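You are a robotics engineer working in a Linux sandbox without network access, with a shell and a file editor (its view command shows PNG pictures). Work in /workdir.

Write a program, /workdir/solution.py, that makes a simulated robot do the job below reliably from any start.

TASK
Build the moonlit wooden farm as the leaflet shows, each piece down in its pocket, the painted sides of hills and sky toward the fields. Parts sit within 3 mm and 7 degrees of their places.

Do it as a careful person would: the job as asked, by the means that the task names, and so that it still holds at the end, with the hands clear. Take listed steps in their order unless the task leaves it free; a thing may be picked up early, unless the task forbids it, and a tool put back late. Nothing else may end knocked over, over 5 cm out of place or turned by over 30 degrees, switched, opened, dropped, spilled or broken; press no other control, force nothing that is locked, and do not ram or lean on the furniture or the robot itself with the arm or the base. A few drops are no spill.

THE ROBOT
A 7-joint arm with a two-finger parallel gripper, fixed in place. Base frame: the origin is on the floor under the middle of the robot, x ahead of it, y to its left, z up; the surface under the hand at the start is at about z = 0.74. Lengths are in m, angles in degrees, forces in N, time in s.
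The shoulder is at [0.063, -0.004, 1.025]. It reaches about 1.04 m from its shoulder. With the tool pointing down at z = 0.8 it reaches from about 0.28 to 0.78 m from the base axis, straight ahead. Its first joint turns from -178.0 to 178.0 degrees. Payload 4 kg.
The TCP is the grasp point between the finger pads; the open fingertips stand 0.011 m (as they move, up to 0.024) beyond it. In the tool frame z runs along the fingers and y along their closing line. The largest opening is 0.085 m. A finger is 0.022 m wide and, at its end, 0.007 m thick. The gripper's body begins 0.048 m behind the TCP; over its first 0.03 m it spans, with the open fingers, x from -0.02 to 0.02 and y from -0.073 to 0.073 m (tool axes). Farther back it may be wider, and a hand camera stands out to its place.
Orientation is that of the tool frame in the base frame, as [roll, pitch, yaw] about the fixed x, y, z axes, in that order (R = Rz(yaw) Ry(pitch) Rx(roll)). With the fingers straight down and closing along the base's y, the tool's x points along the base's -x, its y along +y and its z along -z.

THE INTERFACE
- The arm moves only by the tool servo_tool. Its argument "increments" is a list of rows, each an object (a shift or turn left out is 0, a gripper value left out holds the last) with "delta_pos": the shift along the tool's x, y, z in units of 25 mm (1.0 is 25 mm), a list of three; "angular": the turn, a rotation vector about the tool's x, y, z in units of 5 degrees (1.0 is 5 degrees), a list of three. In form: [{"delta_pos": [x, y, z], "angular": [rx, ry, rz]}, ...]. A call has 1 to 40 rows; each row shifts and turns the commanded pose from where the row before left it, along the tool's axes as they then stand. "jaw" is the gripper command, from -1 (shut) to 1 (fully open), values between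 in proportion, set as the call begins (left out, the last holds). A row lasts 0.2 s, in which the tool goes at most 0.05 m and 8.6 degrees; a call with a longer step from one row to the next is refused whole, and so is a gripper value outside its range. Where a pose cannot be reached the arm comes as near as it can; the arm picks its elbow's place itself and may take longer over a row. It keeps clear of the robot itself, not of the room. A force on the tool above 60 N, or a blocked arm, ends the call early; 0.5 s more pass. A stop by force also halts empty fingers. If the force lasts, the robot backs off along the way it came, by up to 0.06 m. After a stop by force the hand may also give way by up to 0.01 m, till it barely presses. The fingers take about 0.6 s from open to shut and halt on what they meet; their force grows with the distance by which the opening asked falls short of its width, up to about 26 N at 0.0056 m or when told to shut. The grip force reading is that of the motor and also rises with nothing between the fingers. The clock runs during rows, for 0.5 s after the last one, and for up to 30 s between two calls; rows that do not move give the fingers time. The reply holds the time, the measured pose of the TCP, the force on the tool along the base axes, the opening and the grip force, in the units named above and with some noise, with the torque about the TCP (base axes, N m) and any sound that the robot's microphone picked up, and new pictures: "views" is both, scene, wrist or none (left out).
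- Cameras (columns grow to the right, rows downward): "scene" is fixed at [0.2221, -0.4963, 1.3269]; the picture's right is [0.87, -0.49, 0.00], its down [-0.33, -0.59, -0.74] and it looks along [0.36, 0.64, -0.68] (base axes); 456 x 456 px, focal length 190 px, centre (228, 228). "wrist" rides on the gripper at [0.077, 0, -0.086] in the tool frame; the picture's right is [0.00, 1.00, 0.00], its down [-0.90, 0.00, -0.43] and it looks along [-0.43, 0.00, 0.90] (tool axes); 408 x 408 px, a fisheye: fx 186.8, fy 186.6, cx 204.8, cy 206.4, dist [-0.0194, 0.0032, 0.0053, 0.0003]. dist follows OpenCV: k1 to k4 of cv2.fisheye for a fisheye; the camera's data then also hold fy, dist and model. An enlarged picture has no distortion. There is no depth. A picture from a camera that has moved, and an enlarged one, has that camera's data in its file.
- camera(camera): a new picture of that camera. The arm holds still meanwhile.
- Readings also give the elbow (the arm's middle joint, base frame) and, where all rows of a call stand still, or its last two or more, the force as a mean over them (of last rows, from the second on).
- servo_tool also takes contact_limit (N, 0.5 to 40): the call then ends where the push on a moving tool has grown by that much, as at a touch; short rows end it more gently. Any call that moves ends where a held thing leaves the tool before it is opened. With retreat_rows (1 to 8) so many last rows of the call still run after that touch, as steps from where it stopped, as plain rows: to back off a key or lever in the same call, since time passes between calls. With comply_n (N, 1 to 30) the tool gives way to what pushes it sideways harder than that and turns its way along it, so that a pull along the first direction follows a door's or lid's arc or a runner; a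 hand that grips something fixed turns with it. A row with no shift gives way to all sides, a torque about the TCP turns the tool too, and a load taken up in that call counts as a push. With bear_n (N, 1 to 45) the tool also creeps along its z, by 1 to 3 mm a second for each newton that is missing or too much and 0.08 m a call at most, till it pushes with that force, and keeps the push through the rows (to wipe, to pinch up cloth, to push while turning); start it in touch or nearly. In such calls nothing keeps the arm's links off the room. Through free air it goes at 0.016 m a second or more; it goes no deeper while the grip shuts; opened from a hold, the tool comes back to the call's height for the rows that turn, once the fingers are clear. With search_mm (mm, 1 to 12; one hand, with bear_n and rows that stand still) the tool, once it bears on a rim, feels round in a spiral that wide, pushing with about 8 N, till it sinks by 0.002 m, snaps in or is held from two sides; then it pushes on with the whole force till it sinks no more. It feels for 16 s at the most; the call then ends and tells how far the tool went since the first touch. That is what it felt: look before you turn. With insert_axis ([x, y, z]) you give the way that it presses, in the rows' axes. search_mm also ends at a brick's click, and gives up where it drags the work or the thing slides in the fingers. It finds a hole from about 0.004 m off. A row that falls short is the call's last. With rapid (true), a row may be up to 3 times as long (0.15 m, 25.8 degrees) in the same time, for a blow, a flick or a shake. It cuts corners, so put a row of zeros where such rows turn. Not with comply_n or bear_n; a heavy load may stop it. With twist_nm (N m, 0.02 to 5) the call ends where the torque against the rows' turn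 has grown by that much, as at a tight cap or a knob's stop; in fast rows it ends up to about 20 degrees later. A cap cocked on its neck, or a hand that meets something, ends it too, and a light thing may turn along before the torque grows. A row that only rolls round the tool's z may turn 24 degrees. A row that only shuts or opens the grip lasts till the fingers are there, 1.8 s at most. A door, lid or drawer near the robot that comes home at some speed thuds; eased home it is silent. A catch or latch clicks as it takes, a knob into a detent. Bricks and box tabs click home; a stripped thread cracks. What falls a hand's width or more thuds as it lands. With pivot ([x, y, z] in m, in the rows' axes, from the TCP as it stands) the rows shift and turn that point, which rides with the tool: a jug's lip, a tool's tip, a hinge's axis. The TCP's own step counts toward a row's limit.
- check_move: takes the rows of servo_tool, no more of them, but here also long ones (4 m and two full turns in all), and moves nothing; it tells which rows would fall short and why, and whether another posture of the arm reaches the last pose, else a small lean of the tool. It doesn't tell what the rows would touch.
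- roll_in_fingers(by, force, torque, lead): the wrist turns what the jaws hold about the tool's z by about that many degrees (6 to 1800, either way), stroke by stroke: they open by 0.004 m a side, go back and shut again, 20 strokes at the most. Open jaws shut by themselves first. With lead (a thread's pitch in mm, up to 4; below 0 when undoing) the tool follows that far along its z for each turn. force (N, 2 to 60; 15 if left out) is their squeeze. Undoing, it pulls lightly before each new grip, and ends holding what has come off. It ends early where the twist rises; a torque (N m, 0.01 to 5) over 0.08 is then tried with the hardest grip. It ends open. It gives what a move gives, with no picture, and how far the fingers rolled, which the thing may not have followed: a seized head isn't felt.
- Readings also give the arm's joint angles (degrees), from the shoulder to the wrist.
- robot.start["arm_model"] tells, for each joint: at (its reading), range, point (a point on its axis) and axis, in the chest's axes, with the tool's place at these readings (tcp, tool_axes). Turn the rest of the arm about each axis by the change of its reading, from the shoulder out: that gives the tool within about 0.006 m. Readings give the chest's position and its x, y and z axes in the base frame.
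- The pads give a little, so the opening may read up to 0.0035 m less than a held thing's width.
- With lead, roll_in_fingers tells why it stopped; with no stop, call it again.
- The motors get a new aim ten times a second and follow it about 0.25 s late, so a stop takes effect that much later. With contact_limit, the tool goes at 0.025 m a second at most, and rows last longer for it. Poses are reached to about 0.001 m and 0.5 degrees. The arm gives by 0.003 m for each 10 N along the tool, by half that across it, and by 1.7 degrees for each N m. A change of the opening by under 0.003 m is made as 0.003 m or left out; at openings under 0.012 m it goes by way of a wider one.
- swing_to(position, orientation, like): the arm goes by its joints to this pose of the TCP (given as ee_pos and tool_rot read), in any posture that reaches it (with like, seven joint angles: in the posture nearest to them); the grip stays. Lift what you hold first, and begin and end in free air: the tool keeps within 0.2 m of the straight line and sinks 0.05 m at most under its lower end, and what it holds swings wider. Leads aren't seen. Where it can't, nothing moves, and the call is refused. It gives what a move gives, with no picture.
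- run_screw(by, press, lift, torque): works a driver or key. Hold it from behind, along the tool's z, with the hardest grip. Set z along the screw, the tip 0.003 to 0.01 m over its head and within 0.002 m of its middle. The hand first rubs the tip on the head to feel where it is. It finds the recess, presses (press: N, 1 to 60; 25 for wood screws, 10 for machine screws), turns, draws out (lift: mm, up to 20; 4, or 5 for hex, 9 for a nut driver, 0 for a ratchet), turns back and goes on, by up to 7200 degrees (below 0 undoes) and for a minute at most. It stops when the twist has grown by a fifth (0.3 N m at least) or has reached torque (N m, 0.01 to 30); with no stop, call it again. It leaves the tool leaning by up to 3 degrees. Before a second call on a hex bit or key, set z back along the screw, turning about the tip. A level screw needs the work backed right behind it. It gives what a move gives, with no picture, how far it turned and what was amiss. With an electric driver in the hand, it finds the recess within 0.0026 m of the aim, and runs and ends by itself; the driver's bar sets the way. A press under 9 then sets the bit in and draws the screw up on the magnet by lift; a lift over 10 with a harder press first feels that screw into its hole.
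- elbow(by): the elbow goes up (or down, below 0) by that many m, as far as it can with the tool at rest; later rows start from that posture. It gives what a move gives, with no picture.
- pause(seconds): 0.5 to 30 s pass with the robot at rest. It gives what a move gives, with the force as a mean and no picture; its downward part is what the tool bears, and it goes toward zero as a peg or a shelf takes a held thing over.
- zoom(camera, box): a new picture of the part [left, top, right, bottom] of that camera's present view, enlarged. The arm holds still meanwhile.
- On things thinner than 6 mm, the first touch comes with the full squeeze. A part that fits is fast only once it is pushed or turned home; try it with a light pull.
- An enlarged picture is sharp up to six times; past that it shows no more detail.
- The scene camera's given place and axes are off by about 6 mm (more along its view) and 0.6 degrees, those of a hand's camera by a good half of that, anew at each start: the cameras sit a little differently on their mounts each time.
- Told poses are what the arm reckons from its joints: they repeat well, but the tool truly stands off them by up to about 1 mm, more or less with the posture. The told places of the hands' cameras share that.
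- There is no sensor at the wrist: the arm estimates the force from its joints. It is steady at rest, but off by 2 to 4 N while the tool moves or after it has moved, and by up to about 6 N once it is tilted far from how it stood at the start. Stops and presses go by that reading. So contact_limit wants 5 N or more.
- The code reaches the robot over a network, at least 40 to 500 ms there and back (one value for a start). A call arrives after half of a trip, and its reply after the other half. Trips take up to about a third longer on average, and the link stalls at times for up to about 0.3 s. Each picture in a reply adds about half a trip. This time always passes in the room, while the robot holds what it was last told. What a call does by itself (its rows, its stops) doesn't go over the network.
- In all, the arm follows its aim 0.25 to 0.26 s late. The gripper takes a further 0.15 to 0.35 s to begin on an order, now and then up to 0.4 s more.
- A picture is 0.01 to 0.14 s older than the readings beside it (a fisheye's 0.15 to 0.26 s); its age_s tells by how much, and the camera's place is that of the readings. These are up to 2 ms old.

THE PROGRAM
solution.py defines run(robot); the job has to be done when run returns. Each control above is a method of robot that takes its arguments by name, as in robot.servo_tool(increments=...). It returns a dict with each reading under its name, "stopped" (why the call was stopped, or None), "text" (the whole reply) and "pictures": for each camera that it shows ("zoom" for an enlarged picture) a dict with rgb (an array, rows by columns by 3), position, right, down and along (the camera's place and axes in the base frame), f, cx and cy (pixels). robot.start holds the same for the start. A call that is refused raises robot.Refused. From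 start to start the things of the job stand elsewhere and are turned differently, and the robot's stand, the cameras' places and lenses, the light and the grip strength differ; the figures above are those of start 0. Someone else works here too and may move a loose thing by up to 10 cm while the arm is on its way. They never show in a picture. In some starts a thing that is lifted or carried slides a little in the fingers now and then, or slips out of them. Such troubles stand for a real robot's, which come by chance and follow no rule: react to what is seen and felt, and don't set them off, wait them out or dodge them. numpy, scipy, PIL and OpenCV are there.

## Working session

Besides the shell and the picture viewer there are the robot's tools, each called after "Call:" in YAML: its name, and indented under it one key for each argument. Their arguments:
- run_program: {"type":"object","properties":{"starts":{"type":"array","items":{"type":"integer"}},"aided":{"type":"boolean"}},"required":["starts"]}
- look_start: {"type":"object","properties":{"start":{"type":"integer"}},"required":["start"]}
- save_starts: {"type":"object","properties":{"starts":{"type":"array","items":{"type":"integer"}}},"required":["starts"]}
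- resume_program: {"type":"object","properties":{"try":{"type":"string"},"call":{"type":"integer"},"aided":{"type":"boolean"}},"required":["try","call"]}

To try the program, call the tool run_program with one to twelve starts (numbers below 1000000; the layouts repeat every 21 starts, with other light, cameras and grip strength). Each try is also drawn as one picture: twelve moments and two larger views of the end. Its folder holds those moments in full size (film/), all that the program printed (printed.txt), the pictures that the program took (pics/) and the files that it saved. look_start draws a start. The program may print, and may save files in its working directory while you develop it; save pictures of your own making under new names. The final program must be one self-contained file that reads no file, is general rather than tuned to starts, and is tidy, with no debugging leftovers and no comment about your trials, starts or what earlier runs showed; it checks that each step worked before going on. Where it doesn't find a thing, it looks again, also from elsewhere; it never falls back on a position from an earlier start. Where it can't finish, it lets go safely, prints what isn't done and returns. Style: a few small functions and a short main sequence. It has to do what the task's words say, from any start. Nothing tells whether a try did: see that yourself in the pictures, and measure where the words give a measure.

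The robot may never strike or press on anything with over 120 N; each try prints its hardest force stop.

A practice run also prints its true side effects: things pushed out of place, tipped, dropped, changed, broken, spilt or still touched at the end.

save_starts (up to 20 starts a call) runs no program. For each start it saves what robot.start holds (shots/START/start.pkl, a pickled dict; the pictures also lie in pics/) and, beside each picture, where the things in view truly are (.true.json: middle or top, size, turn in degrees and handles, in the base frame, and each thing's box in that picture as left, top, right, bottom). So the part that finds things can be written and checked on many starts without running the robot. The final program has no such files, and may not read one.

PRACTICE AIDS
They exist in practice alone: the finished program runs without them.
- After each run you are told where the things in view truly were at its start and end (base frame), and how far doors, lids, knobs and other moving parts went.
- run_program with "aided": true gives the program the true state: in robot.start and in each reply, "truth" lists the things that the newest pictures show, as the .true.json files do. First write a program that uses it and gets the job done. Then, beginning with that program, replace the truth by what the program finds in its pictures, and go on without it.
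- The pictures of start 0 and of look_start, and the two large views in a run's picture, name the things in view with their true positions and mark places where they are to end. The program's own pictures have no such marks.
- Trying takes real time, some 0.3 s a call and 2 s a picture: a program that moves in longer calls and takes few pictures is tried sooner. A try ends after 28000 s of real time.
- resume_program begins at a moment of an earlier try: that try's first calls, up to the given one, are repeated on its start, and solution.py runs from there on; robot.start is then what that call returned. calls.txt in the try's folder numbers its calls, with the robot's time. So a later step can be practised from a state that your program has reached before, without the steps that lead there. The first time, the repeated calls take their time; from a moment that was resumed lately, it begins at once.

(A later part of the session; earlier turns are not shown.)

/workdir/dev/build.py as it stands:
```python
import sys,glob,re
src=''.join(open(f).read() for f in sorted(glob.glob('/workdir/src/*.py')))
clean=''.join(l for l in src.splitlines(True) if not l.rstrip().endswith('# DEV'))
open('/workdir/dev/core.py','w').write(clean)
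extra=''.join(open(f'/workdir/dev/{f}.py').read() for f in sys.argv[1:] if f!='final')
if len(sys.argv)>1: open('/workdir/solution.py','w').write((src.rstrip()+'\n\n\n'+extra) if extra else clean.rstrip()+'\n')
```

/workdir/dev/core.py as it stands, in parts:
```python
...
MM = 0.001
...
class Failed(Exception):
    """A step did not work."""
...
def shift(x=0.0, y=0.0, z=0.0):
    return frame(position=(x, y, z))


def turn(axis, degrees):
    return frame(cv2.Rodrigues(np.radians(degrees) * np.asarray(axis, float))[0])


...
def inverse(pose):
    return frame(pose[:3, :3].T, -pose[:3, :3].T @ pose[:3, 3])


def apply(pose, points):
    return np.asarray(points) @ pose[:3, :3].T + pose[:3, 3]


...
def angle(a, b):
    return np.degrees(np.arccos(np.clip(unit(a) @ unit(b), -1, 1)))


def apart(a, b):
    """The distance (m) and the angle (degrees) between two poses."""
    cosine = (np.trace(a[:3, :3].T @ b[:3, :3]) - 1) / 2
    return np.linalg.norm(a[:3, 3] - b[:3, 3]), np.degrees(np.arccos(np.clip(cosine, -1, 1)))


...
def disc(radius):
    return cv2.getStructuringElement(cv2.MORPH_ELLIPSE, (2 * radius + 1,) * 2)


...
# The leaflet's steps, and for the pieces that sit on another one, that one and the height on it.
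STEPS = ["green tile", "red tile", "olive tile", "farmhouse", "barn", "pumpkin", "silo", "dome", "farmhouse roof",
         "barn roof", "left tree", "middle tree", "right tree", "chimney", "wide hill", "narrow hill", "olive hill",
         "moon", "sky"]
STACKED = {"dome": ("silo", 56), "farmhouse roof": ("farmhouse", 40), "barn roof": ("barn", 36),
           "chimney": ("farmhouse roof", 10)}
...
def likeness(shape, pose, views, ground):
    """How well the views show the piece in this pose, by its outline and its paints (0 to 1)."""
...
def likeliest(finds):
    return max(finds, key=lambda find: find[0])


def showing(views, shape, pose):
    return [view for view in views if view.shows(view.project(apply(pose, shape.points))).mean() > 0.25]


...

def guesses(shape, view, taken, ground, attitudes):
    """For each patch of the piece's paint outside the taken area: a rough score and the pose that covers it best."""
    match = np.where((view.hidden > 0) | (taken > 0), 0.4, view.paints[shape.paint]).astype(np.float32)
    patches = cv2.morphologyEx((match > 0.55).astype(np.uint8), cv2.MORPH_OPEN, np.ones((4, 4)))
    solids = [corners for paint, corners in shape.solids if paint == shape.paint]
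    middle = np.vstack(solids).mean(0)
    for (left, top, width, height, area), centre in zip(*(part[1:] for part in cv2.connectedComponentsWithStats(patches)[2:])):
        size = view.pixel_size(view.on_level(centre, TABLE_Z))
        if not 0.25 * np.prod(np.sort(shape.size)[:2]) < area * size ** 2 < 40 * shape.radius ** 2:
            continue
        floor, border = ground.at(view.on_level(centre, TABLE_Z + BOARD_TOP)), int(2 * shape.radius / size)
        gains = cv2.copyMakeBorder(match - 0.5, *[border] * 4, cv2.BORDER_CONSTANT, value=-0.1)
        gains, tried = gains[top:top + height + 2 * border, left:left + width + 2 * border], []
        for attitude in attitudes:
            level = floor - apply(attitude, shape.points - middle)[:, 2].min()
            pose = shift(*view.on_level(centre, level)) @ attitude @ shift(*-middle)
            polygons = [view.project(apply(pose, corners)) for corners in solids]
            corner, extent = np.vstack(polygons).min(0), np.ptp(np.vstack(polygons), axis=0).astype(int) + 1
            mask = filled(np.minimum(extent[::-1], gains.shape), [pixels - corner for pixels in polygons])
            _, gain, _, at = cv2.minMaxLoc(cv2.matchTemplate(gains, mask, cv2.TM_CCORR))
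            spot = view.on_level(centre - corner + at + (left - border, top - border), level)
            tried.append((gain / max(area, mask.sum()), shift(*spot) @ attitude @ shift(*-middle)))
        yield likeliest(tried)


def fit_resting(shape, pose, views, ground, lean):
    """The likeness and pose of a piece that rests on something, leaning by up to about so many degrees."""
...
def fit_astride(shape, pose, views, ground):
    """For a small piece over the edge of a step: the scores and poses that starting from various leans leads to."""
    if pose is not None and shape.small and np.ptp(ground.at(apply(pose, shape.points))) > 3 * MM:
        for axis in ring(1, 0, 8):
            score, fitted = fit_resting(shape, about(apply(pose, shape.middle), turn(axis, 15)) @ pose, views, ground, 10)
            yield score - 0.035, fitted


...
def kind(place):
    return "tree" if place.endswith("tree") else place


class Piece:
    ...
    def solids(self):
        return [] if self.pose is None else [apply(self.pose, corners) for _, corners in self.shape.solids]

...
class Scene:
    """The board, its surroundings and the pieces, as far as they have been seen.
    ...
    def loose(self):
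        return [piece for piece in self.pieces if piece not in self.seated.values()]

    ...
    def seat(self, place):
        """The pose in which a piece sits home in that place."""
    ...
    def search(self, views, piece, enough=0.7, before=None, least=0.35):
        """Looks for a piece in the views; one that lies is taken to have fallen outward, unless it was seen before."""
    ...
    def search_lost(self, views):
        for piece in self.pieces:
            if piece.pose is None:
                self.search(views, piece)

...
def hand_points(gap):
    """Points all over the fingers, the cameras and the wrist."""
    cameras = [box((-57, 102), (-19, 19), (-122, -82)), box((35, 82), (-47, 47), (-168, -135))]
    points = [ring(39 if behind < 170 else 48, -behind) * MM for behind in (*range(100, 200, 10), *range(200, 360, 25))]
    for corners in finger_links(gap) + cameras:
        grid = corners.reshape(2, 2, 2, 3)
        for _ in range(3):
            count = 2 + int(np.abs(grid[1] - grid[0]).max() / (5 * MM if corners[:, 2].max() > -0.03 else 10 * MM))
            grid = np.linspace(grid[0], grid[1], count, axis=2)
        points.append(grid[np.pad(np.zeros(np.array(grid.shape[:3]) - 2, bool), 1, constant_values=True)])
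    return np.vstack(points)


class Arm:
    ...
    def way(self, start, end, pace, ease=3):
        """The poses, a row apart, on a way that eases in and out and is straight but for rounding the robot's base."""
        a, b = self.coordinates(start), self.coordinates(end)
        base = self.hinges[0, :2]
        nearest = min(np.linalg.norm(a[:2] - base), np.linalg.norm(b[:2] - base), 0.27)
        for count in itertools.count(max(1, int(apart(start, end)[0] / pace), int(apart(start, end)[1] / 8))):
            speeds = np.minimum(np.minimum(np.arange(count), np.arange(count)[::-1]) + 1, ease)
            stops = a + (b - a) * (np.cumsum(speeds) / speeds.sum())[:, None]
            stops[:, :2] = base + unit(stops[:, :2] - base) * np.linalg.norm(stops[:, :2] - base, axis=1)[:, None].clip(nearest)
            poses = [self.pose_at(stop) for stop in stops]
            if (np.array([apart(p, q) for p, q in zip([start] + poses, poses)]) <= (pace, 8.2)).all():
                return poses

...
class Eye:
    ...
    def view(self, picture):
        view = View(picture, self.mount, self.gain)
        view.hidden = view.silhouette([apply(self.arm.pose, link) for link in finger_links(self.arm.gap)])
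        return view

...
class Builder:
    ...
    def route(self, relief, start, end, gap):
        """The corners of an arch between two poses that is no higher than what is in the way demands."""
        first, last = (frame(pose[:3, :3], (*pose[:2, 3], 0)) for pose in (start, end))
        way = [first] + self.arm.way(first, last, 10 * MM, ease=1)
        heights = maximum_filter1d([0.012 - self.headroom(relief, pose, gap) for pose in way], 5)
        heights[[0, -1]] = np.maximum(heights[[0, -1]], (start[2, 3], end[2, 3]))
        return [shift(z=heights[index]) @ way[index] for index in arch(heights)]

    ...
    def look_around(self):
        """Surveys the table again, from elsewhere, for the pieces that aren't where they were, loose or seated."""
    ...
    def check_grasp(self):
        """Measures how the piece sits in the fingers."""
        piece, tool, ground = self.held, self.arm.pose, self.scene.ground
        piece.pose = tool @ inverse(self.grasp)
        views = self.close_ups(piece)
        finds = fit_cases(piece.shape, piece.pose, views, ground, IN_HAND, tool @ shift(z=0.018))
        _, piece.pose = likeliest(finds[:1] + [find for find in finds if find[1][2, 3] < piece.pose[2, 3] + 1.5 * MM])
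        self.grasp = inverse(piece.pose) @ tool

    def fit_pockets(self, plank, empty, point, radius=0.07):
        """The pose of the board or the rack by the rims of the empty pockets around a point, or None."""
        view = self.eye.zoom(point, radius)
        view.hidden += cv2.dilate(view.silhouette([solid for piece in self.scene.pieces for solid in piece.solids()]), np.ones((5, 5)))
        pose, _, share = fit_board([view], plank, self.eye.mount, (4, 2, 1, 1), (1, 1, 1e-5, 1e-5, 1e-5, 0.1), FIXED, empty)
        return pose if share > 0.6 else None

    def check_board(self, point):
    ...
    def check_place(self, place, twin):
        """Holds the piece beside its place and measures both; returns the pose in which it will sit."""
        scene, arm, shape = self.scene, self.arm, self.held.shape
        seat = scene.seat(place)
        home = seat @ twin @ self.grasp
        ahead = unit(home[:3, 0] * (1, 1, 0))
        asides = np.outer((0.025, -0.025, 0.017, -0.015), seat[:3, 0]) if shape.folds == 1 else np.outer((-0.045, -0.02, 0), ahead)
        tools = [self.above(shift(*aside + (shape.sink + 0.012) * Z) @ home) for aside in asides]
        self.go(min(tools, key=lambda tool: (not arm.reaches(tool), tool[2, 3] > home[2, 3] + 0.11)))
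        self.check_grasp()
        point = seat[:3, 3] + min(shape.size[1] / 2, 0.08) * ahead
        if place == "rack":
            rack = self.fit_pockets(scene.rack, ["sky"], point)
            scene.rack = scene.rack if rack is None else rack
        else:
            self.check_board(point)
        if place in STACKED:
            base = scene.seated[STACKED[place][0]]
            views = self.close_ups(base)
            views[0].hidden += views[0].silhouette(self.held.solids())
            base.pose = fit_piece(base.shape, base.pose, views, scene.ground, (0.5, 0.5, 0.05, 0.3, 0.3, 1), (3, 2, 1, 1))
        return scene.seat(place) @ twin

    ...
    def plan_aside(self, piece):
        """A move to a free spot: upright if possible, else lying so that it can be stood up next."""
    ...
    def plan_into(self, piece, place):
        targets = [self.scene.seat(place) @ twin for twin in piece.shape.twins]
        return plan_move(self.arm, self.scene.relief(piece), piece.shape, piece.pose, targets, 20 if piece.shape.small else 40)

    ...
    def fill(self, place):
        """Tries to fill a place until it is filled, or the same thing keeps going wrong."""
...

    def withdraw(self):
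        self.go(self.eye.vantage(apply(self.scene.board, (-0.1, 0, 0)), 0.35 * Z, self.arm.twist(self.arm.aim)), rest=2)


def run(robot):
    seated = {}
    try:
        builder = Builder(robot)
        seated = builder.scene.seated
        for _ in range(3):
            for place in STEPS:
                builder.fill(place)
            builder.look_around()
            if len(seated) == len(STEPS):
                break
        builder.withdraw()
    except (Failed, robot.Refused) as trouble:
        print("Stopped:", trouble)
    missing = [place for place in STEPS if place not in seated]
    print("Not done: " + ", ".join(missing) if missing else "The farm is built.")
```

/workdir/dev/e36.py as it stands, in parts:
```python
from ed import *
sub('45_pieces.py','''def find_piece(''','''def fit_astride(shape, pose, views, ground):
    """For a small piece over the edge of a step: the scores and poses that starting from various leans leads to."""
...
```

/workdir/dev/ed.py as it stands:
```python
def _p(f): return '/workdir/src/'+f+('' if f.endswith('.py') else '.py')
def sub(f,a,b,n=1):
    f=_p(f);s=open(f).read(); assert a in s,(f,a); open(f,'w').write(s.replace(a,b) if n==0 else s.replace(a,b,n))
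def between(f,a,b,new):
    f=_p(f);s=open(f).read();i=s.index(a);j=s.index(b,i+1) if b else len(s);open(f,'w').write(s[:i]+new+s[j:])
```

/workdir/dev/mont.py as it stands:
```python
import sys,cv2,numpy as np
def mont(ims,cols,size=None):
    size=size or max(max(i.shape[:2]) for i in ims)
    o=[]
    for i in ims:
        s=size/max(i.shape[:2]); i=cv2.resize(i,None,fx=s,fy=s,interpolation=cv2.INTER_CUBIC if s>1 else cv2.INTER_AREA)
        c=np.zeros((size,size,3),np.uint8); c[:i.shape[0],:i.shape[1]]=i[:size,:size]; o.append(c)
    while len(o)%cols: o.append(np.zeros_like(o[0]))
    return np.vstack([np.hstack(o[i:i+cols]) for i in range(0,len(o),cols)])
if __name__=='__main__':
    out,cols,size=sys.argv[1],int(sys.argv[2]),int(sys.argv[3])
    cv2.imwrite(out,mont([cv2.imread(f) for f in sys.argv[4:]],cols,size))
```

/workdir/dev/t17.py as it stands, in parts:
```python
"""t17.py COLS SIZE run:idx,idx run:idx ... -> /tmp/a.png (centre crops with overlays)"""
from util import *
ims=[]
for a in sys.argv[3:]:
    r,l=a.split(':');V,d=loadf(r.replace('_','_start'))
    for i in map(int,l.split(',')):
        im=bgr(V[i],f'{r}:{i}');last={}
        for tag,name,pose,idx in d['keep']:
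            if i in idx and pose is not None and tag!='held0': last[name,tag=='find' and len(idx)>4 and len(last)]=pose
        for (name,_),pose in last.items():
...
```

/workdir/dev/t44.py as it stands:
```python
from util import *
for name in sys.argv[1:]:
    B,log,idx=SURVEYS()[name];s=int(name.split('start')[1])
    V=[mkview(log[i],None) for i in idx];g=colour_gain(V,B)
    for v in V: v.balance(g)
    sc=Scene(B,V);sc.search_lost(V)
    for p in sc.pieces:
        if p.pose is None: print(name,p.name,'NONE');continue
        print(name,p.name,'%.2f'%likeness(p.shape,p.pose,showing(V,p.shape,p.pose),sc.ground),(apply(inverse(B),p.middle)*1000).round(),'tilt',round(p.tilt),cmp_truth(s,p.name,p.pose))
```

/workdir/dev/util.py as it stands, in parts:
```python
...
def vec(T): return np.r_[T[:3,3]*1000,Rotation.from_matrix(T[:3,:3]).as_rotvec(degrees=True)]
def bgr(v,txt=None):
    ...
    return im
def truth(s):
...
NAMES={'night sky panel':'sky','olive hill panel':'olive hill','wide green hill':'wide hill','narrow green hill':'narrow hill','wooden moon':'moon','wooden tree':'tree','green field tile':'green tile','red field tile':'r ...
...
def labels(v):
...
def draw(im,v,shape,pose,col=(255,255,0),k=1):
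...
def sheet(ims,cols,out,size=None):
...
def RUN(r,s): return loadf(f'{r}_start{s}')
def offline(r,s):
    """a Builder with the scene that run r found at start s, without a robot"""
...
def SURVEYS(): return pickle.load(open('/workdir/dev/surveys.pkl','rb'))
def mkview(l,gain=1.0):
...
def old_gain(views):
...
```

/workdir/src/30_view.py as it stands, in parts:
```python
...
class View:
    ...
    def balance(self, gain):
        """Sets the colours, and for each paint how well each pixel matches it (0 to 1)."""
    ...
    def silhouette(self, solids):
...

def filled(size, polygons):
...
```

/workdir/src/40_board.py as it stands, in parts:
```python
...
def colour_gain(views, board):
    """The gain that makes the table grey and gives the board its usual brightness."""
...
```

View /tmp/a.png

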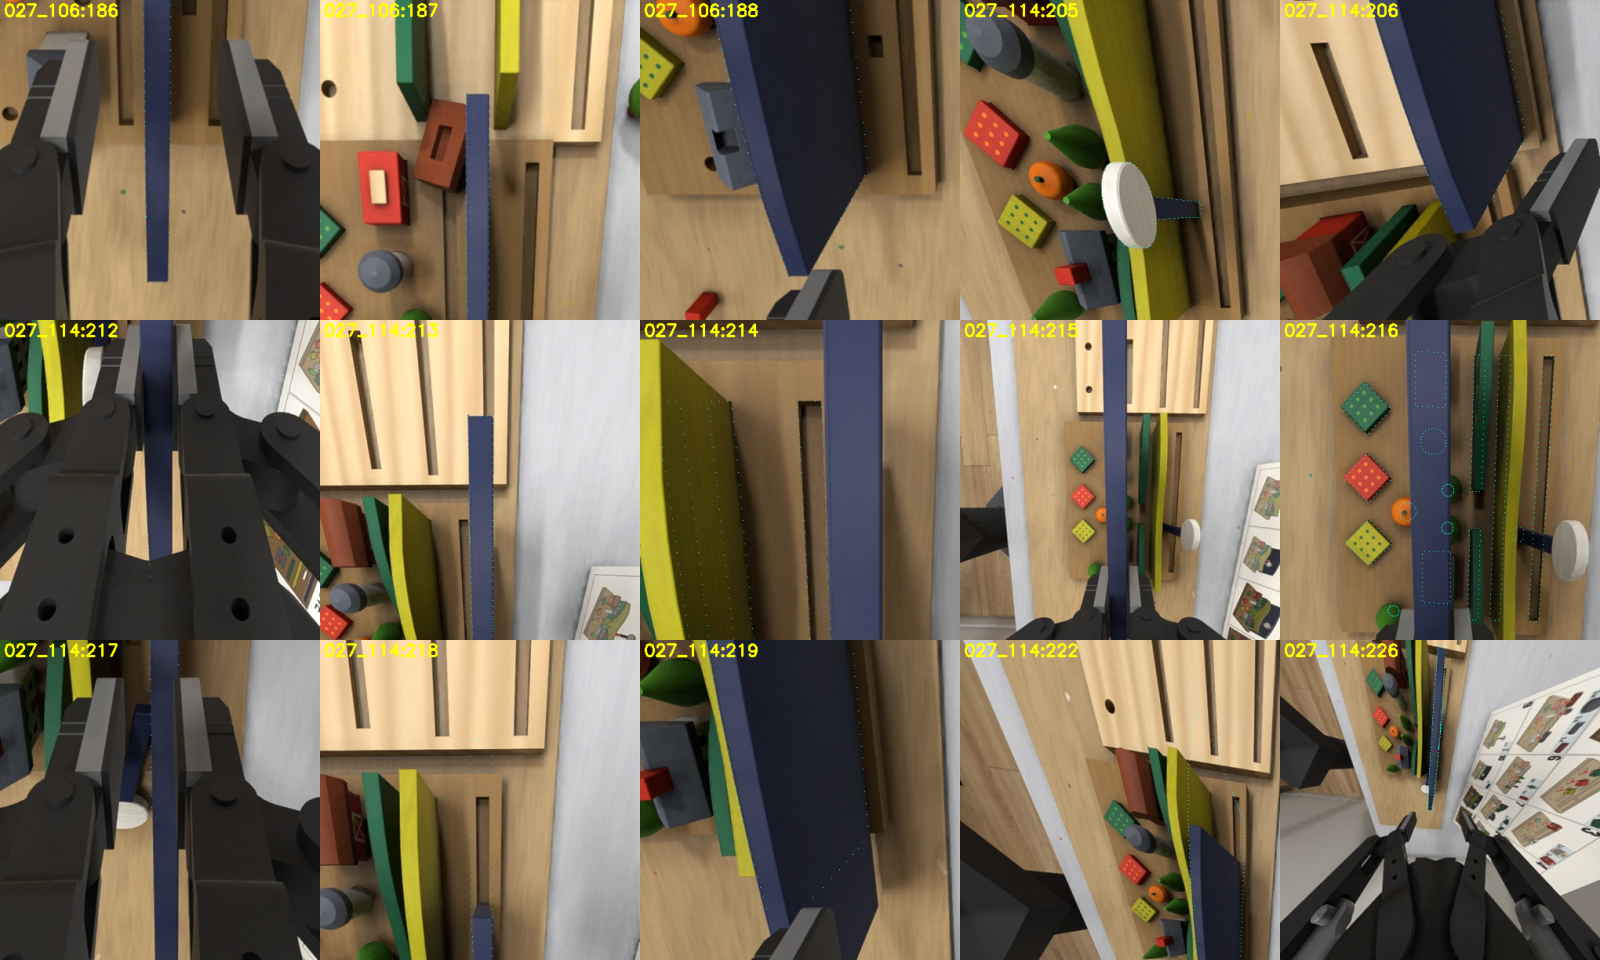

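```bash
cd /workdir
echo "low inhand:"; grep -H "inhand" runs/02[1267]_*/out.txt | awk '{m=$4; if($5>m)m=$5; if($6>m)m=$6; if ($3!="inhand") {m=$5; if($6>m)m=$6; if($7>m)m=$7}; if(m<0.6) print}' | cut -c6-140; echo "low board:"; grep -H " board " runs/02[1267]_*/out.txt | sed 's/:/: /' | awk '$5<0.66' | cut -c6-90; echo slides; grep -h "SLID\|FREE" runs/02[1267]_*/out.txt | sed 's/.*\(SLID\|FREE\) foot \[\(.*\)\] rot \[\(.*\)\] gap.*/\1 \2 \3/' | awk '{printf "%s(%.0f,%.0f,r%.0f) ", substr($1,1,1),$2,$4,$6}'; echo; grep -c inhand runs/02[1267]_*/out.txt | awk -F: '{s+=$2} END{print s}'; grep -H "SHORT" runs/02[67]_*/out.txt | sed 's/:/: /' | awk '$5>4 && $5<25' | cut -c6-100
```

```text
low inhand:
021_start26/out.txt:  443 v83    inhand 0.45 0.47 0.42 SLID foot [0.  0.3 4.1] rot [-0.1  0.   0. ] gap 22.10
021_start26/out.txt:  530 v96    inhand 0.04 0.16 0.07  foot [ 0.1 -0.2  0.1] rot [-0. -0. -0.] gap 23.60
021_start48/out.txt: 1105 v201   inhand 0.34 0.50 0.50 FREE foot [-2.5 -0.3  4.9] rot [ 0.2 -1.1  0. ] gap 8.80
022_start67/out.txt:  835 v146   inhand 0.57 0.53 0.40  foot [-0.3  0.8 -0.2] rot [-0.  0.  0.] gap 12.00
022_start77/out.txt:  525 v78    inhand 0.42 0.36 0.30  foot [ 0.7 -0.5  0.3] rot [ 0.1  0.1 -0. ] gap 21.60
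026_start91/out.txt:  598 v99    inhand 0.47 0.39 0.38  foot [-0.4  0.7 -0.2] rot [-0.1 -0.2 -0. ] gap 32.00
026_start91/out.txt:  616 v102   inhand 0.53 0.42 0.35  foot [-0.1  0.2 -0. ] rot [-0.1  0.  -0.1] gap 32.00
026_start91/out.txt:  628 v105   inhand 0.49 0.44 0.36  foot [ 0.  -0.1  0. ] rot [-0.1  0.  -0.2] gap 32.00
026_start91/out.txt:  644 v108   inhand 0.49 0.41 0.37  foot [-0.3  0.1 -0.1] rot [-0.  -0.1 -0.1] gap 32.00
026_start91/out.txt:  657 v111   inhand 0.48 0.40 0.39  foot [-0.2 -0.2 -0. ] rot [ 0.  -0.1 -0. ] gap 32.00
026_start91/out.txt:  675 v114   inhand 0.49 0.42 0.37  foot [-0.1 -0.  -0. ] rot [ 0.  -0.1 -0. ] gap 32.00
026_start91/out.txt:  688 v117   inhand 0.49 0.44 0.35  foot [0.  0.1 0. ] rot [-0.  -0.  -0.1] gap 32.00
026_start91/out.txt:  701 v120   inhand 0.48 0.40 0.37  foot [-0.3 -0.1 -0.1] rot [ 0.  -0.1  0. ] gap 32.00
026_start91/out.txt:  718 v123   inhand 0.49 0.47 0.36  foot [ 0.2 -0.   0.2] rot [ 0.1 -0.1  0. ] gap 32.00
026_start91/out.txt:  730 v126   inhand 0.49 0.41 0.37  foot [-0.1  0.3 -0. ] rot [-0.1 -0.  -0. ] gap 32.00
026_start91/out.txt:  746 v129   inhand 0.47 0.40 0.36  foot [ 0.1 -0.2  0.1] rot [-0.1  0.  -0.2] gap 32.00
026_start91/out.txt:  766 v132   inhand 0.47 0.42 0.37  foot [ 0. -0.  0.] rot [-0.1 -0.  -0.2] gap 32.00
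026_start92/out.txt:  421 v71    inhand 0.23 0.16 0.50 FREE foot [ 7.9  2.  11.7] rot [-0.8  4.2  0. ] gap 21.60
027_start106/out.txt:  417 v76    inhand 0.04 0.00 -0.03  foot [0.1 0.3 0. ] rot [ 0. -0.  0.] gap 25.90
027_start106/out.txt:  438 v81    inhand 0.03 -0.04 0.57  foot [ 0.1 -1.2  0. ] rot [-0.1 -0.  -0.1] gap 25.90
027_start106/out.txt:  448 v83    inhand 0.07 0.25 0.53 SLID foot [ 0.  -0.5 10.6] rot [ 0. -0. -0.] gap 25.90
low board:
021_start21/out.txt:   762 v142   board 0.60 [-0.35, 0.08, 0.12, 0.03]
021_start24/out.txt:   635 v125   board 0.65 [-0.31, -0.12, 0.57, 0.06]
021_start36/out.txt:  1561 v300   board 0.60 [-0.04, 0.13, 0.0, -0.03]
021_start48/out.txt:  1105 v202   board 0.60 [0.03, 0.78, 0.0, -0.02]
021_start48/out.txt:  1136 v207   board 0.60 [-0.25, 0.2, 0.0, -0.0]
021_start48/out.txt:  1165 v212   board 0.62 [-0.57, 0.61, 0.0, 0.04]
022_start63/out.txt:   694 v125   board 0.60 [-0.09, 0.37, 0.0, 0.02]
022_start69/out.txt:  1008 v179   board 0.55 [-0.3, 0.12, 0.0, -0.02]
026_start102/out.txt:  1030 v207   board 0.52 [0.02, 0.02, 0.0, -0.08]
026_start87/out.txt:   643 v123   board 0.57 [0.14, -0.49, 0.0, 0.05]
026_start90/out.txt:   894 v179   board 0.60 [0.32, 0.6, 0.0, 0.05]
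026_start92/out.txt:  1299 v233   board 0.55 [0.37, -0.09, -0.0, 0.04]
026_start94/out.txt:   939 v150   board 0.55 [0.29, -0.85, 0.0, 0.0]
026_start94/out.txt:  1265 v206   board 0.55 [0.25, 0.0, 0.0, -0.01]
027_start105/out.txt:   654 v125   board 0.57 [0.31, 0.29, 0.0, 0.03]
027_start105/out.txt:   673 v129   board 0.62 [0.12, -0.32, 0.0, 0.06]
027_start106/out.txt:   417 v77    board 0.10 [2.63, 0.0, -0.0, -0.0]
027_start106/out.txt:   421 v79    board 0.26 [3.66, -2.04, -0.0, 0.23]
027_start106/out.txt:  1461 v247   board 0.62 [0.28, -0.07, -0.0, 0.05]
027_start108/out.txt:   681 v123   board 0.65 [0.14, -0.12, -0.0, -0.0]
027_start112/out.txt:   672 v123   board 0.62 [0.0, 0.11, 0.0, 0.02]
027_start114/out.txt:  1167 v214   board 0.55 [0.05, 0.07, 0.0, -0.03]
027_start114/out.txt:  1234 v235   board 0.57 [0.33, 1.12, -0.0, 0.07]
027_start114/out.txt:  1654 v350   board 0.55 [0.05, 0.67, 0.0, 0.01]
slides
S(0,2,r0) S(-0,3,r-0) F(-2,5,r0) S(-0,5,r-0) S(0,4,r0) F(-1,1,r-0) S(-0,8,r-0) F(-6,3,r-5) F(-2,5,r-1) F(-10,1,r-2) F(-5,2,r-1) S(0,4,r0) S(-0,2,r-0) F(-0,-0,r2) S(0,6,r-0) F(-4,-2,r-2) S(0,3,r0) F(1,4,r-0) S(-0,5,r-0) S(0,10,r0) S(0,3,r0) S(-0,-1,r-0) S(0,2,r0) S(-0,1,r-0) F(-1,1,r-0) S(0,4,r0) F(-6,5,r12) F(-1,4,r1) S(-0,5,r-0) F(-1,4,r-0) F(8,12,r4) F(-5,1,r-3) F(-2,1,r-2) F(-2,1,r-2) S(-0,3,r-0) S(-0,9,r-0) S(-0,2,r-0) S(0,2,r0) S(0,6,r0) F(-1,-0,r-1) S(-0,3,r-0) S(-0,7,r-0) F(-2,-0,r-0) S(0,11,r-0) S(-0,4,r-0) S(0,3,r0) S(0,4,r0) S(-0,10,r-0) S(-0,2,r-0) S(-0,4,r-0) S(-0,4,r-0) S(-1,5,r-0) F(-0,0,r-1) 
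1184
026_start92/out.txt:   426 v72    SHORT 4.43 0.73 [-44.3, 41.4, 4.9, 87.1, -10.2, 52.1, -65.4]
026_start92/out.txt:   428 v72    SHORT 4.30 1.00 [-44.6, 40.5, 4.7, 89.1, -10.5, 50.2, -64.8]
026_start92/out.txt:  1162 v200   SHORT 14.17 0.51 [-17.7, 61.9, -10.1, 1.9, 10.0, 100.9, -0.1]
027_start106/out.txt:   425 v80    SHORT 4.68 0.48 [-32.3, 45.0, 20.8, 89.0, -5.5, 47.6, -83.7]
027_start106/out.txt:   430 v80    SHORT 4.04 0.31 [-32.3, 45.0, 21.1, 89.3, -5.4, 47.3, -83.9]
027_start106/out.txt:  1467 v247   SHORT 4.08 0.54 [-56.6, 47.5, -17.9, 79.0, -8.2, 54.7, 93.9]
027_start114/out.txt:  1174 v216   SHORT 9.61 0.32 [-44.2, 41.6, -1.9, 67.5, -3.9, 70.7, 88.8]
027_start114/out.txt:  1196 v216   SHORT 11.85 1.04 [-43.2, 40.6, -2.3, 66.8, -3.6, 72.7, 87.2]
027_start115/out.txt:   497 v72    SHORT 4.24 0.15 [-99.6, 58.8, 15.3, 71.1, -26.1, 80.9, -15.1
027_start115/out.txt:   498 v72    SHORT 5.27 0.14 [-99.4, 57.4, 15.6, 71.1, -25.8, 82.3, -15.6
```

```bash
cd /workdir; ls runs/027_start114 | head; awk '{print}' runs/027_start114/calls.txt | grep -n " 11[6-9][0-9]\.[0-9]" | cut -c1-220 | head -40
```

```text
calls.txt
film
film.png
log.pkl
out.txt
pics
printed.txt
solution.py
712:712 1161.2 s servo_tool
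713:713 1163.1 s servo_tool
714:714 1164.1 s servo_tool
715:715 1167.2 s servo_tool
716:716 1167.3 s zoom
717:717 1167.6 s zoom
718:718 1168.0 s zoom
719:719 1171.0 s servo_tool
720:720 1171.2 s zoom
721:721 1171.8 s zoom
722:722 1174.2 s servo_tool
723:723 1175.7 s servo_tool
724:724 1176.7 s servo_tool
725:725 1177.5 s servo_tool
726:726 1178.4 s servo_tool
727:727 1180.9 s servo_tool
728:728 1181.8 s servo_tool
729:729 1183.9 s servo_tool
730:730 1186.2 s servo_tool
731:731 1188.2 s servo_tool
732:732 1192.0 s servo_tool
733:733 1192.9 s servo_tool
734:734 1195.8 s servo_tool
735:735 1195.9 s zoom
736:736 1196.2 s zoom
737:737 1198.5 s servo_tool
738:738 1198.7 s zoom
739:739 1199.0 s zoom
```

```bash
cd /workdir/dev; export OMP_NUM_THREADS=1; python3 t17.py 4 400 027_114:279,284,285,290,291,360,363,379;  grep -v "board\|shows\|base\|stars" ../runs/027_start114/out.txt | cut -c1-110 | awk '$1>1450' | grep -v "STEP\|seat" | head -24
```

```text
 1451 v291   find moon 0.37 (array([ -20.4, -266.2,  -36.2]), 77)
 1451 v291   inspect 0.04 0.37 [ -20.4 -266.2  -36.2] tilt 77 moved 134.00
 1451 v291   FAILED the moon can't be reached
 1467 v293   find moon 0.23 (array([ -16.1, -270.7,  -35.1]), 78)
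 1467 v293   FAILED the moon is not where it was
 1499 v301   find moon 0.16 (array([  68.6, -123.3,    1.6]), 20)
 1507 v305   FAILED the moon is not in sight
 1526 v309   STOP None [0.6, 0.0, -0.1] []
 1526 v309   SHORT 26.62 0.98 [-9.0, 61.5, 5.4, 2.4, -5.3, 100.8, 0.2]
 1536 v313   find moon 0.24 (array([ -17.2, -269.5,  -37.1]), 77)
 1543 v317   FAILED the moon is not in sight
 1576 v325   find moon 0.33 (array([  68.7, -133.4,  -19.3]), 0)
 1584 v329   FAILED the moon is not in sight
 1616 v337   find moon 0.12 (array([  62.9, -122.3,  -31.3]), 24)
 1624 v341   FAILED the moon is not in sight
 1638 v345   inspect 0.91 0.81 [116.9 280.2 -17.3] tilt 0 moved 1.45
 1638 v345   plan 5.60 [ -0.    0.  139.5] pitch 0.00 twist 61 85
 1648 v347   grip 0.84 0.17 gap 9.20 9.00 [-0.4  0.5  0.1 -0.1 -0.1  0.2]
 1654 v349   inhand 0.89 0.84 0.75  foot [ 0.3  0.1 -0. ] rot [-0.3  0.1 -0. ] gap 8.80
 1678 v352   down n 7 [ 3.  -0.1 -2. ] [1.3 0.1 1.1] [-1.2, -0.8, 1.6] j3 -6.70 
 1712 v360   STOP None [0.5, 0.4, -0.2] []
 1712 v360   SHORT 26.44 1.11 [-9.2, 61.7, -7.2, 2.5, 7.1, 100.5, -0.1]
 1721 v364   find moon 0.21 (array([ -25.6, -263.2,  -36.6]), 77)
 1767 v380   find moon 0.37 (array([  69.4, -129.9,   -8. ]), 0)
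```

View /tmp/a.png

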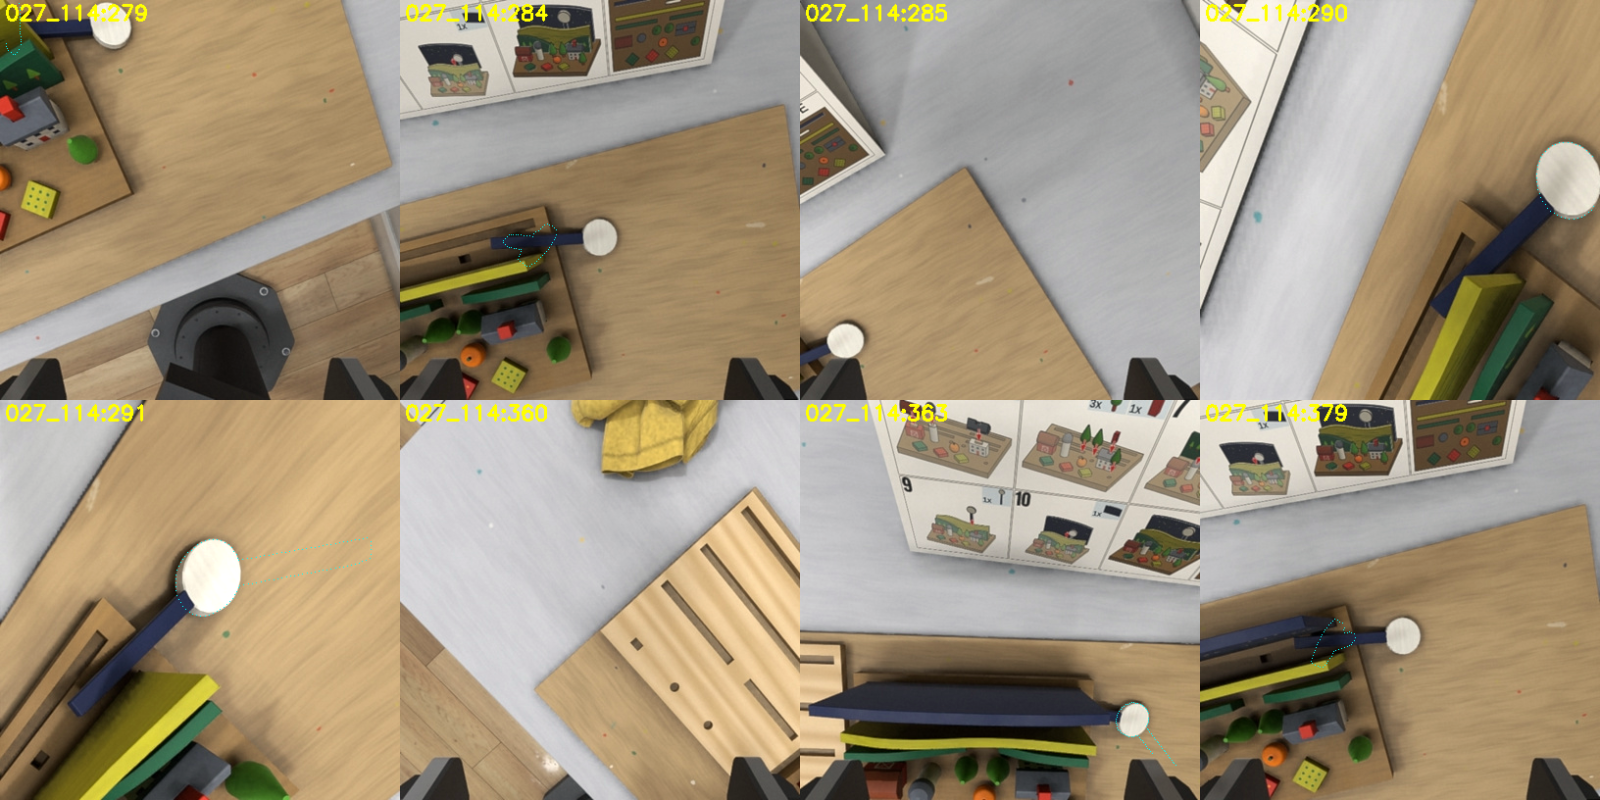

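```bash
cd /workdir/dev; export OMP_NUM_THREADS=1; cat > e39.py <<'E'
from ed import *
sub('45_pieces','''            tried.append((gain / max(area, mask.sum()), shift(*spot) @ attitude @ shift(*-middle)))
''','''            pose = shift(*spot) @ attitude @ shift(*-middle)
            tried.append((gain / max(area, mask.sum()) + 0.1 * trimmings(shape, pose, view), pose))
''')
sub('45_pieces','def guesses(','''def trimmings(shape, pose, view):
    """How well the view shows the parts of a piece that have another paint than its body."""
    return sum(cv2.mean(view.paints[paint], np.uint8(view.silhouette([apply(pose, corners)])))[0]
               for paint, corners in shape.solids if paint not in (shape.paint, "wood"))


def guesses(''')
sub('45_pieces','''"""For a small piece over the edge''','''"""For a piece over the edge''')
sub('45_pieces','if pose is not None and shape.small and np.ptp','if pose is not None and np.ptp')
sub('50_arm','<= (pace, 8.2)).all():','<= np.outer(speeds / ease, (pace, 8.2))).all():')
sub('80_job','''        heights = maximum_filter1d([0.012 - self.headroom''','''        clearance = 0.02 if self.held else 0.012
        heights = maximum_filter1d([clearance - self.headroom''')
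sub('80_job','''        return pose if share > 0.6 else None
''','''        return pose if share > (0.4 if apart(plank, pose)[0] < 1.5 * MM else 0.6) else None
''')
sub('80_job','''        """Measures how the piece sits in the fingers."""''','''        """Measures how the piece sits in the fingers; tells whether that could be made out."""''')
sub('80_job','''        _, piece.pose = likeliest(finds[:1]''','''        score, piece.pose = likeliest(finds[:1]''')
sub('80_job','''        self.grasp = inverse(piece.pose) @ tool

''','''        self.grasp = inverse(piece.pose) @ tool
        return score > 0.2

''')
sub('80_job','''        self.check_grasp()
        point = seat''','''        if not self.check_grasp():
            raise Failed(f"the {self.held.name} has turned in the fingers")
        point = seat''')
sub('80_job','''    def withdraw(self):''','''    def build(self, places):
        """Fills these places in turn, and again those that a look around shows not to be filled."""
        for _ in range(3):
            for place in places:
                self.fill(place)
            self.look_around()
            if all(place in self.scene.seated for place in places):
                return

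    def withdraw(self):''')
between('80_job','''        for _ in range(3):
            for place in STEPS:''','        builder.withdraw()','''        builder.build(FARMYARD)
        builder.build(STEPS)
''')
between('20_kit','STEPS = [','STACKED =','''FARMYARD = ["green tile", "red tile", "olive tile", "farmhouse", "barn", "pumpkin", "silo", "dome", "farmhouse roof",
            "barn roof", "left tree", "middle tree", "right tree", "chimney"]
STEPS = FARMYARD + ["wide hill", "narrow hill", "olive hill", "moon", "sky"]
''')
E
python3 e39.py && python3 build.py; cat > t46.py <<'E'
from util import *
b=offline('027',114);V,d=RUN('027',114);sc=b.scene
for place in STEPS[:-2]:
    p=[q for q in sc.loose() if q.name==kind(place)][0];p.pose=sc.seat(place);sc.seated[place]=p
m=[p for p in sc.pieces if p.name=='moon'][0]
for idx in (range(278,286),range(294,302),range(306,314),(290,291)):
    vs=V[list(idx)];t=time.time();sc.search(vs,m)
    print(None if m.pose is None else (m.middle,m.tilt,likeness(m.shape,m.pose,showing(vs,m.shape,m.pose),sc.ground)),time.time()-t)
pl=b.plan_into(m,'moon');print(pl and (pl.cost,vec(pl.grasp),angle(-Z,(pl.target@pl.grasp)[:3,2])))
pl=b.plan_aside(m);print(pl and (pl.cost,vec(pl.grasp),angle(Z,pl.target[:3,2])))
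E
python3 t46.py; cat > t43.py <<'E'
from util import *
ims=[]
for name in ('027_start113',):
    B,log,idx=SURVEYS()[name]
    V=[mkview(log[i],None) for i in idx];g=colour_gain(V,B);print(g,old_gain(V))
    for v in (V[0],V[3],V[7]):
        v.balance(g);ims.append(bgr(v))
    for v in (V[0],V[3],V[7]):
        ims.append(labels(v))
sheet(ims,3,'/tmp/a.png',400)
E
python3 t43.py
```

```text
(array([ 0.39, -0.45,  0.77]), np.float64(106.60351671574945), np.float64(0.8430612802624908)) 0.9409723281860352
(array([ 0.39, -0.45,  0.77]), np.float64(105.46707257873167), np.float64(0.8407699990654911)) 1.205542802810669
(array([ 0.39, -0.45,  0.77]), np.float64(106.85112363851387), np.float64(0.7881607161663308)) 1.7894296646118164
(array([ 0.39, -0.45,  0.77]), np.float64(106.5863817182298), np.float64(0.8798348374690949)) 0.5828015804290771
None
(np.float64(368.64446078929495), array([-17.64,   0.  , 122.97,   0.  , 130.  ,   0.  ]), np.float64(0.0))
[0.69 0.74 0.78] [0.75 0.75 0.79]
```

View /tmp/a.png

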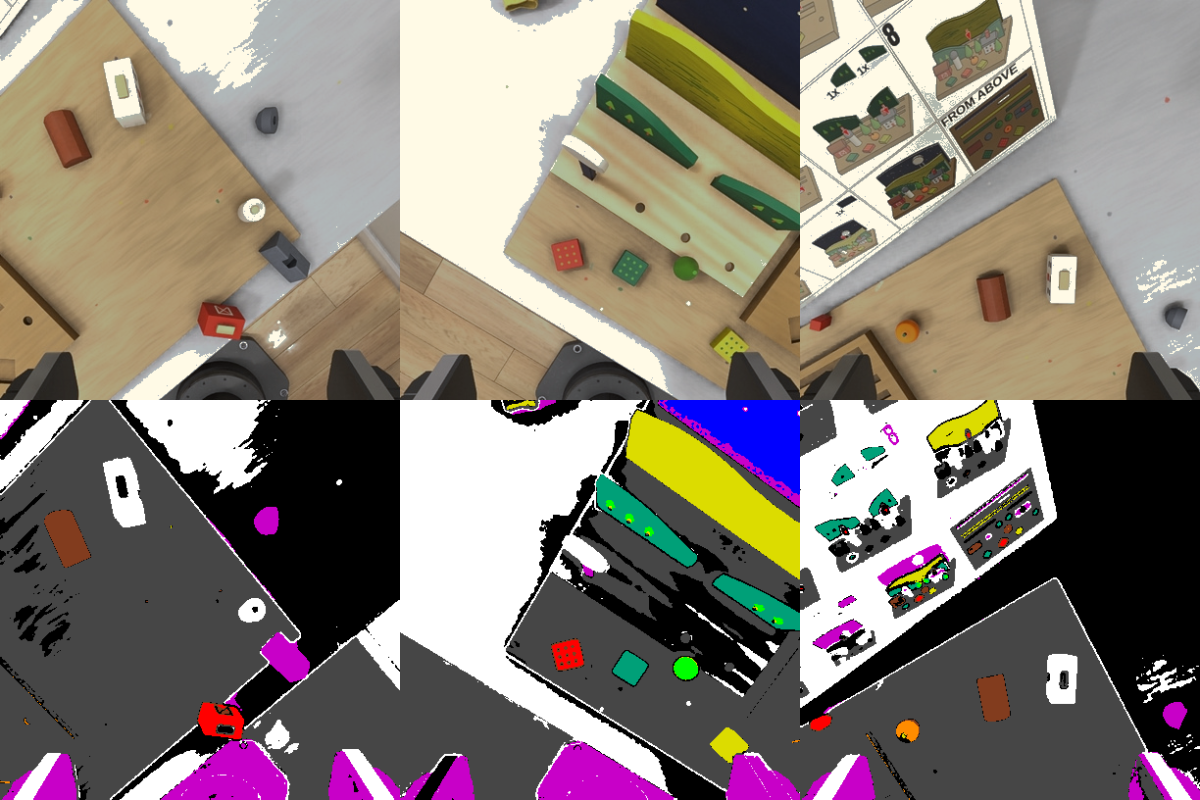

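```bash
cd /workdir/dev; export OMP_NUM_THREADS=1; cat > t47.py <<'E'
from util import *
import core
B,log,idx=SURVEYS()['027_start113']
V=[mkview(log[i],None) for i in idx];g=colour_gain(V,B)
for v in V: v.balance(g)
sc=Scene(B,V);sc.search_lost(V)
for piece in sc.pieces:
    if piece.pose is not None: continue
    known = [sc.leaflet] + [solid for other in sc.pieces if other is not piece for solid in other.solids()]
    taken = [cv2.dilate(view.silhouette(known), np.ones((5, 5))) + 1 - view.silhouette([sc.table]) for view in V]
    shape=piece.shape
    att=[turn(Z, yaw) for yaw in range(0, 360 // (shape.folds or 360), 15)]
    rough=[(s,k,p) for k,(v,m) in enumerate(zip(V,taken)) for s,p in guesses(shape,v,m,sc.ground,att)]
    print(piece.name,len(rough))
    for s,k,p in sorted(rough,key=lambda r:-r[0])[:9]:
        sc2,f=fit_resting(shape,p,V,sc.ground,.01)
        print('  %.2f'%s,k,(apply(inverse(B),p[:3,3])*1000).round(),'%.2f'%sc2,(apply(inverse(B),f[:3,3])*1000).round(),[round(likeness(shape,f,[v],sc.ground),2) for v in showing(V,shape,f)])
E
python3 t47.py | sed 's/np.float64//g'
```

```text
moon 48
  0.51 5 [226. 132. -27.] 0.14 [225. 129. -27.] [(0.14)]
  0.51 4 [263. 420. -27.] 0.04 [261. 413. -27.] [(0.04)]
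  0.51 0 [-179. -219.  -27.] 0.09 [-175. -222.   -9.] [(0.24), (0.0)]
  0.51 4 [ 44. 403.  -6.] 0.12 [ 37. 401. -16.] [(0.12), (0.1)]
  0.51 2 [-171.  200.   -6.] 0.08 [-173.  208.   -2.] [(0.16), (0.01)]
  0.50 1 [-180. -129.  -27.] 0.17 [-181. -134.  -19.] [(0.17)]
  0.50 5 [172. 217.  -6.] 0.17 [169. 234.  -5.] [(0.09), (0.24)]
  0.50 2 [-180.    5.  -27.] 0.18 [-180.    1.  -27.] [(0.11), (0.23)]
  0.50 1 [-179. -118.  -27.] 0.17 [-180. -138.  -27.] [(0.17)]
farmhouse 27
  0.50 3 [-33. 455.  -6.] 0.04 [-54. 454.  -4.] [(0.04), (0.02)]
  0.50 5 [198. 267. -27.] 0.10 [197. 270. -20.] [(0.04), (0.18)]
  0.49 0 [  44. -448.  -19.] 0.06 [  43. -440.   -2.] [(0.23), (0.0)]
  0.45 4 [-22. 441.  -6.] 0.10 [-21. 436.   3.] [(0.15), (0.04)]
  0.37 7 [  49. -360.  -19.] 0.77 [  50. -360.  -19.] [(0.75), (0.76)]
  0.30 0 [-205. -183.  -27.] 0.12 [-205. -186.  -27.] [(0.11), (0.11)]
  0.22 6 [209.  64. -27.] 0.10 [205.  52. -15.] [(0.05), (0.15)]
  0.18 0 [  54. -360.  -19.] 0.77 [  50. -360.  -19.] [(0.75), (0.76)]
  0.17 0 [  41. -455.  -27.] 0.07 [  33. -442.    6.] [(0.15), (0.01)]
silo 41
  0.50 5 [183. 258. -27.] 0.10 [180. 268. -27.] [(0.04), (0.15)]
  0.50 3 [-57. 444.  -6.] 0.14 [-55. 440.  -6.] [(0.14)]
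  0.50 4 [300. 451. -27.] 0.08 [294. 439. -27.] [(0.08)]
  0.50 6 [216.  57. -27.] 0.16 [214.  41. -27.] [(0.12), (0.18)]
  0.48 4 [-24. 444.  -6.] 0.06 [-29. 442.  -5.] [(0.1), (0.0)]
  0.46 2 [-204.   -8.  -27.] 0.16 [-201.  -11.  -27.] [(0.17), (0.14)]
  0.45 1 [-205. -157.  -27.] 0.20 [-202. -156.  -27.] [(0.16), (0.2)]
  0.43 0 [-122. -380.  -19.] 0.79 [-122. -380.  -19.] [(0.79)]
  0.38 3 [-36. 461.  -6.] 0.05 [-41. 450.  -9.] [(0.07), (0.02)]
```

```bash
cd /workdir/dev; export OMP_NUM_THREADS=1; cat > e40.py <<'E'
from ed import *
sub('45_pieces','''        yield likeliest(tried)
''','''        score, pose = likeliest(tried)
        body = np.uint8(view.silhouette([apply(pose, corners) for corners in solids]))
        yield score - 0.4 * cv2.mean(view.paints[shape.paint], cv2.dilate(body, disc(8)) - cv2.dilate(body, disc(3)))[0], pose
''')
E
python3 e40.py; python3 build.py; cat > t48.py <<'E'
from util import *
names=list(SURVEYS())[int(sys.argv[1])::2]
for name in names[::-1]:
    B,log,idx=SURVEYS()[name];s=int(name.split('start')[1]);t=time.time()
    V=[mkview(log[i],None) for i in idx];g=colour_gain(V,B)
    for v in V: v.balance(g)
    sc=Scene(B,V);sc.search_lost(V);o=[]
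    for p in sc.pieces:
        if p.pose is None: o.append(p.name+' NONE');continue
        l=likeness(p.shape,p.pose,showing(V,p.shape,p.pose),sc.ground)
        T=[np.linalg.norm(p.middle-x['centre'])*1000 for x in truth(s) if NAMES.get(x['name'])==p.name]
        bad=T and min(T)>9 and (p.name!='tree' or len(T)>=3)
        if l<.5 or bad: o.append('%s %.2f err %s tilt %d'%(p.name,l,round(min(T)) if T else '?',p.tilt))
    print(s,'%ds'%(time.time()-t),*o,sep=' | ',end=' ;; ' if not o else '\n',flush=True)
E
python3 t48.py 0 > /tmp/o0 & python3 t48.py 1 > /tmp/o1; wait; cat /tmp/o0; echo; cat /tmp/o1
```

```text
115 | 6s ;; 113 | 11s | moon NONE
111 | 5s ;; 109 | 7s ;; 107 | 11s ;; 105 | 7s ;; 95 | 8s ;; 93 | 8s ;; 91 | 6s | chimney 0.66 err 10 tilt 25
87 | 6s ;; 103 | 5s ;; 100 | 6s ;; 78 | 7s ;; 75 | 12s ;; 70 | 5s ;; 68 | 5s ;; 65 | 7s ;; 63 | 6s ;; 56 | 5s ;; 36 | 9s ;; 33 | 17s ;; 25 | 6s ;; 23 | 11s ;; 21 | 8s ;; 
116 | 8s ;; 114 | 5s ;; 112 | 6s ;; 110 | 5s | farmhouse 0.85 err 9 tilt 0
108 | 5s ;; 106 | 7s ;; 97 | 16s ;; 94 | 14s ;; 92 | 17s ;; 90 | 5s ;; 104 | 6s ;; 102 | 12s ;; 80 | 6s ;; 77 | 10s ;; 71 | 7s ;; 69 | 5s ;; 67 | 6s ;; 64 | 5s ;; 59 | 5s ;; 48 | 5s ;; 34 | 5s ;; 26 | 8s ;; 24 | 9s ;; 22 | 9s | moon 0.41 err 787 tilt 4
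```

```bash
cd /workdir/dev; export OMP_NUM_THREADS=1; sed -i "s/SURVEYS()\['027_start113'\]/SURVEYS()[sys.argv[1]]/; s/if piece.pose is not None: continue/if piece.name!='moon': continue/" t47.py; cat >> t47.py <<'E'
    rough.sort(key=lambda r:-r[0])
    for n,(s,k,p) in enumerate(rough):
        if np.linalg.norm(apply(inverse(B),p[:3,3])[:2]-(-.058,.37))<.03: print('TRUE?',n,round(s,2),k,(apply(inverse(B),p[:3,3])*1000).round(),fit_resting(shape,p,V,sc.ground,.01)[0])
    p=B@shift(-.058,.37,-.0165);print('at truth',fit_resting(shape,p,V,sc.ground,.01)[0])
    ims=[]
    for v in showing(V,shape,p): ims+=[draw(bgr(v),v,shape,p),labels(v)]
    sheet(ims,len(ims),'/tmp/a%s.png'%sys.argv[1][-2:],400)
E
for r in 027_start113 021_start22; do python3 t47.py $r | sed 's/np.float64//g' | cut -c1-70| (head -5; tail -5); done; grep moon ../runs/021_start22/out.txt | head -3
```

```text
moon 44
  0.30 0 [-179. -219.  -27.] 0.09 [-175. -222.   -9.] [(0.24), (0.0)]
  0.27 1 [-179. -118.  -27.] 0.17 [-180. -138.  -27.] [(0.17)]
  0.26 1 [-180. -129.  -27.] 0.17 [-181. -134.  -19.] [(0.17)]
  0.24 2 [-180.    5.  -27.] 0.18 [-180.    1.  -27.] [(0.11), (0.23)]
moon 18
  0.15 4 [-11. 432. -28.] 0.06 [ -6. 436. -28.] [(0.1), (0.03)]
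  0.13 4 [-12. 432. -28.] 0.06 [ -5. 436. -28.] [(0.1), (0.03)]
  0.10 3 [-43. 445.  -6.] 0.00 [-43. 445.  -6.] [(0.0)]
  0.00 5 [103. 242.  -6.] 0.17 [105. 235.   5.] [(0.03), (0.38)]
   99 v18    find moon 0.32 (array([ -66.7, -417.5,  -19.5]), 0)
 1272 v233 STEP moon
 1305 v241   find moon 0.19 (array([-119.6,  532.6,  -28. ]), 0)
```

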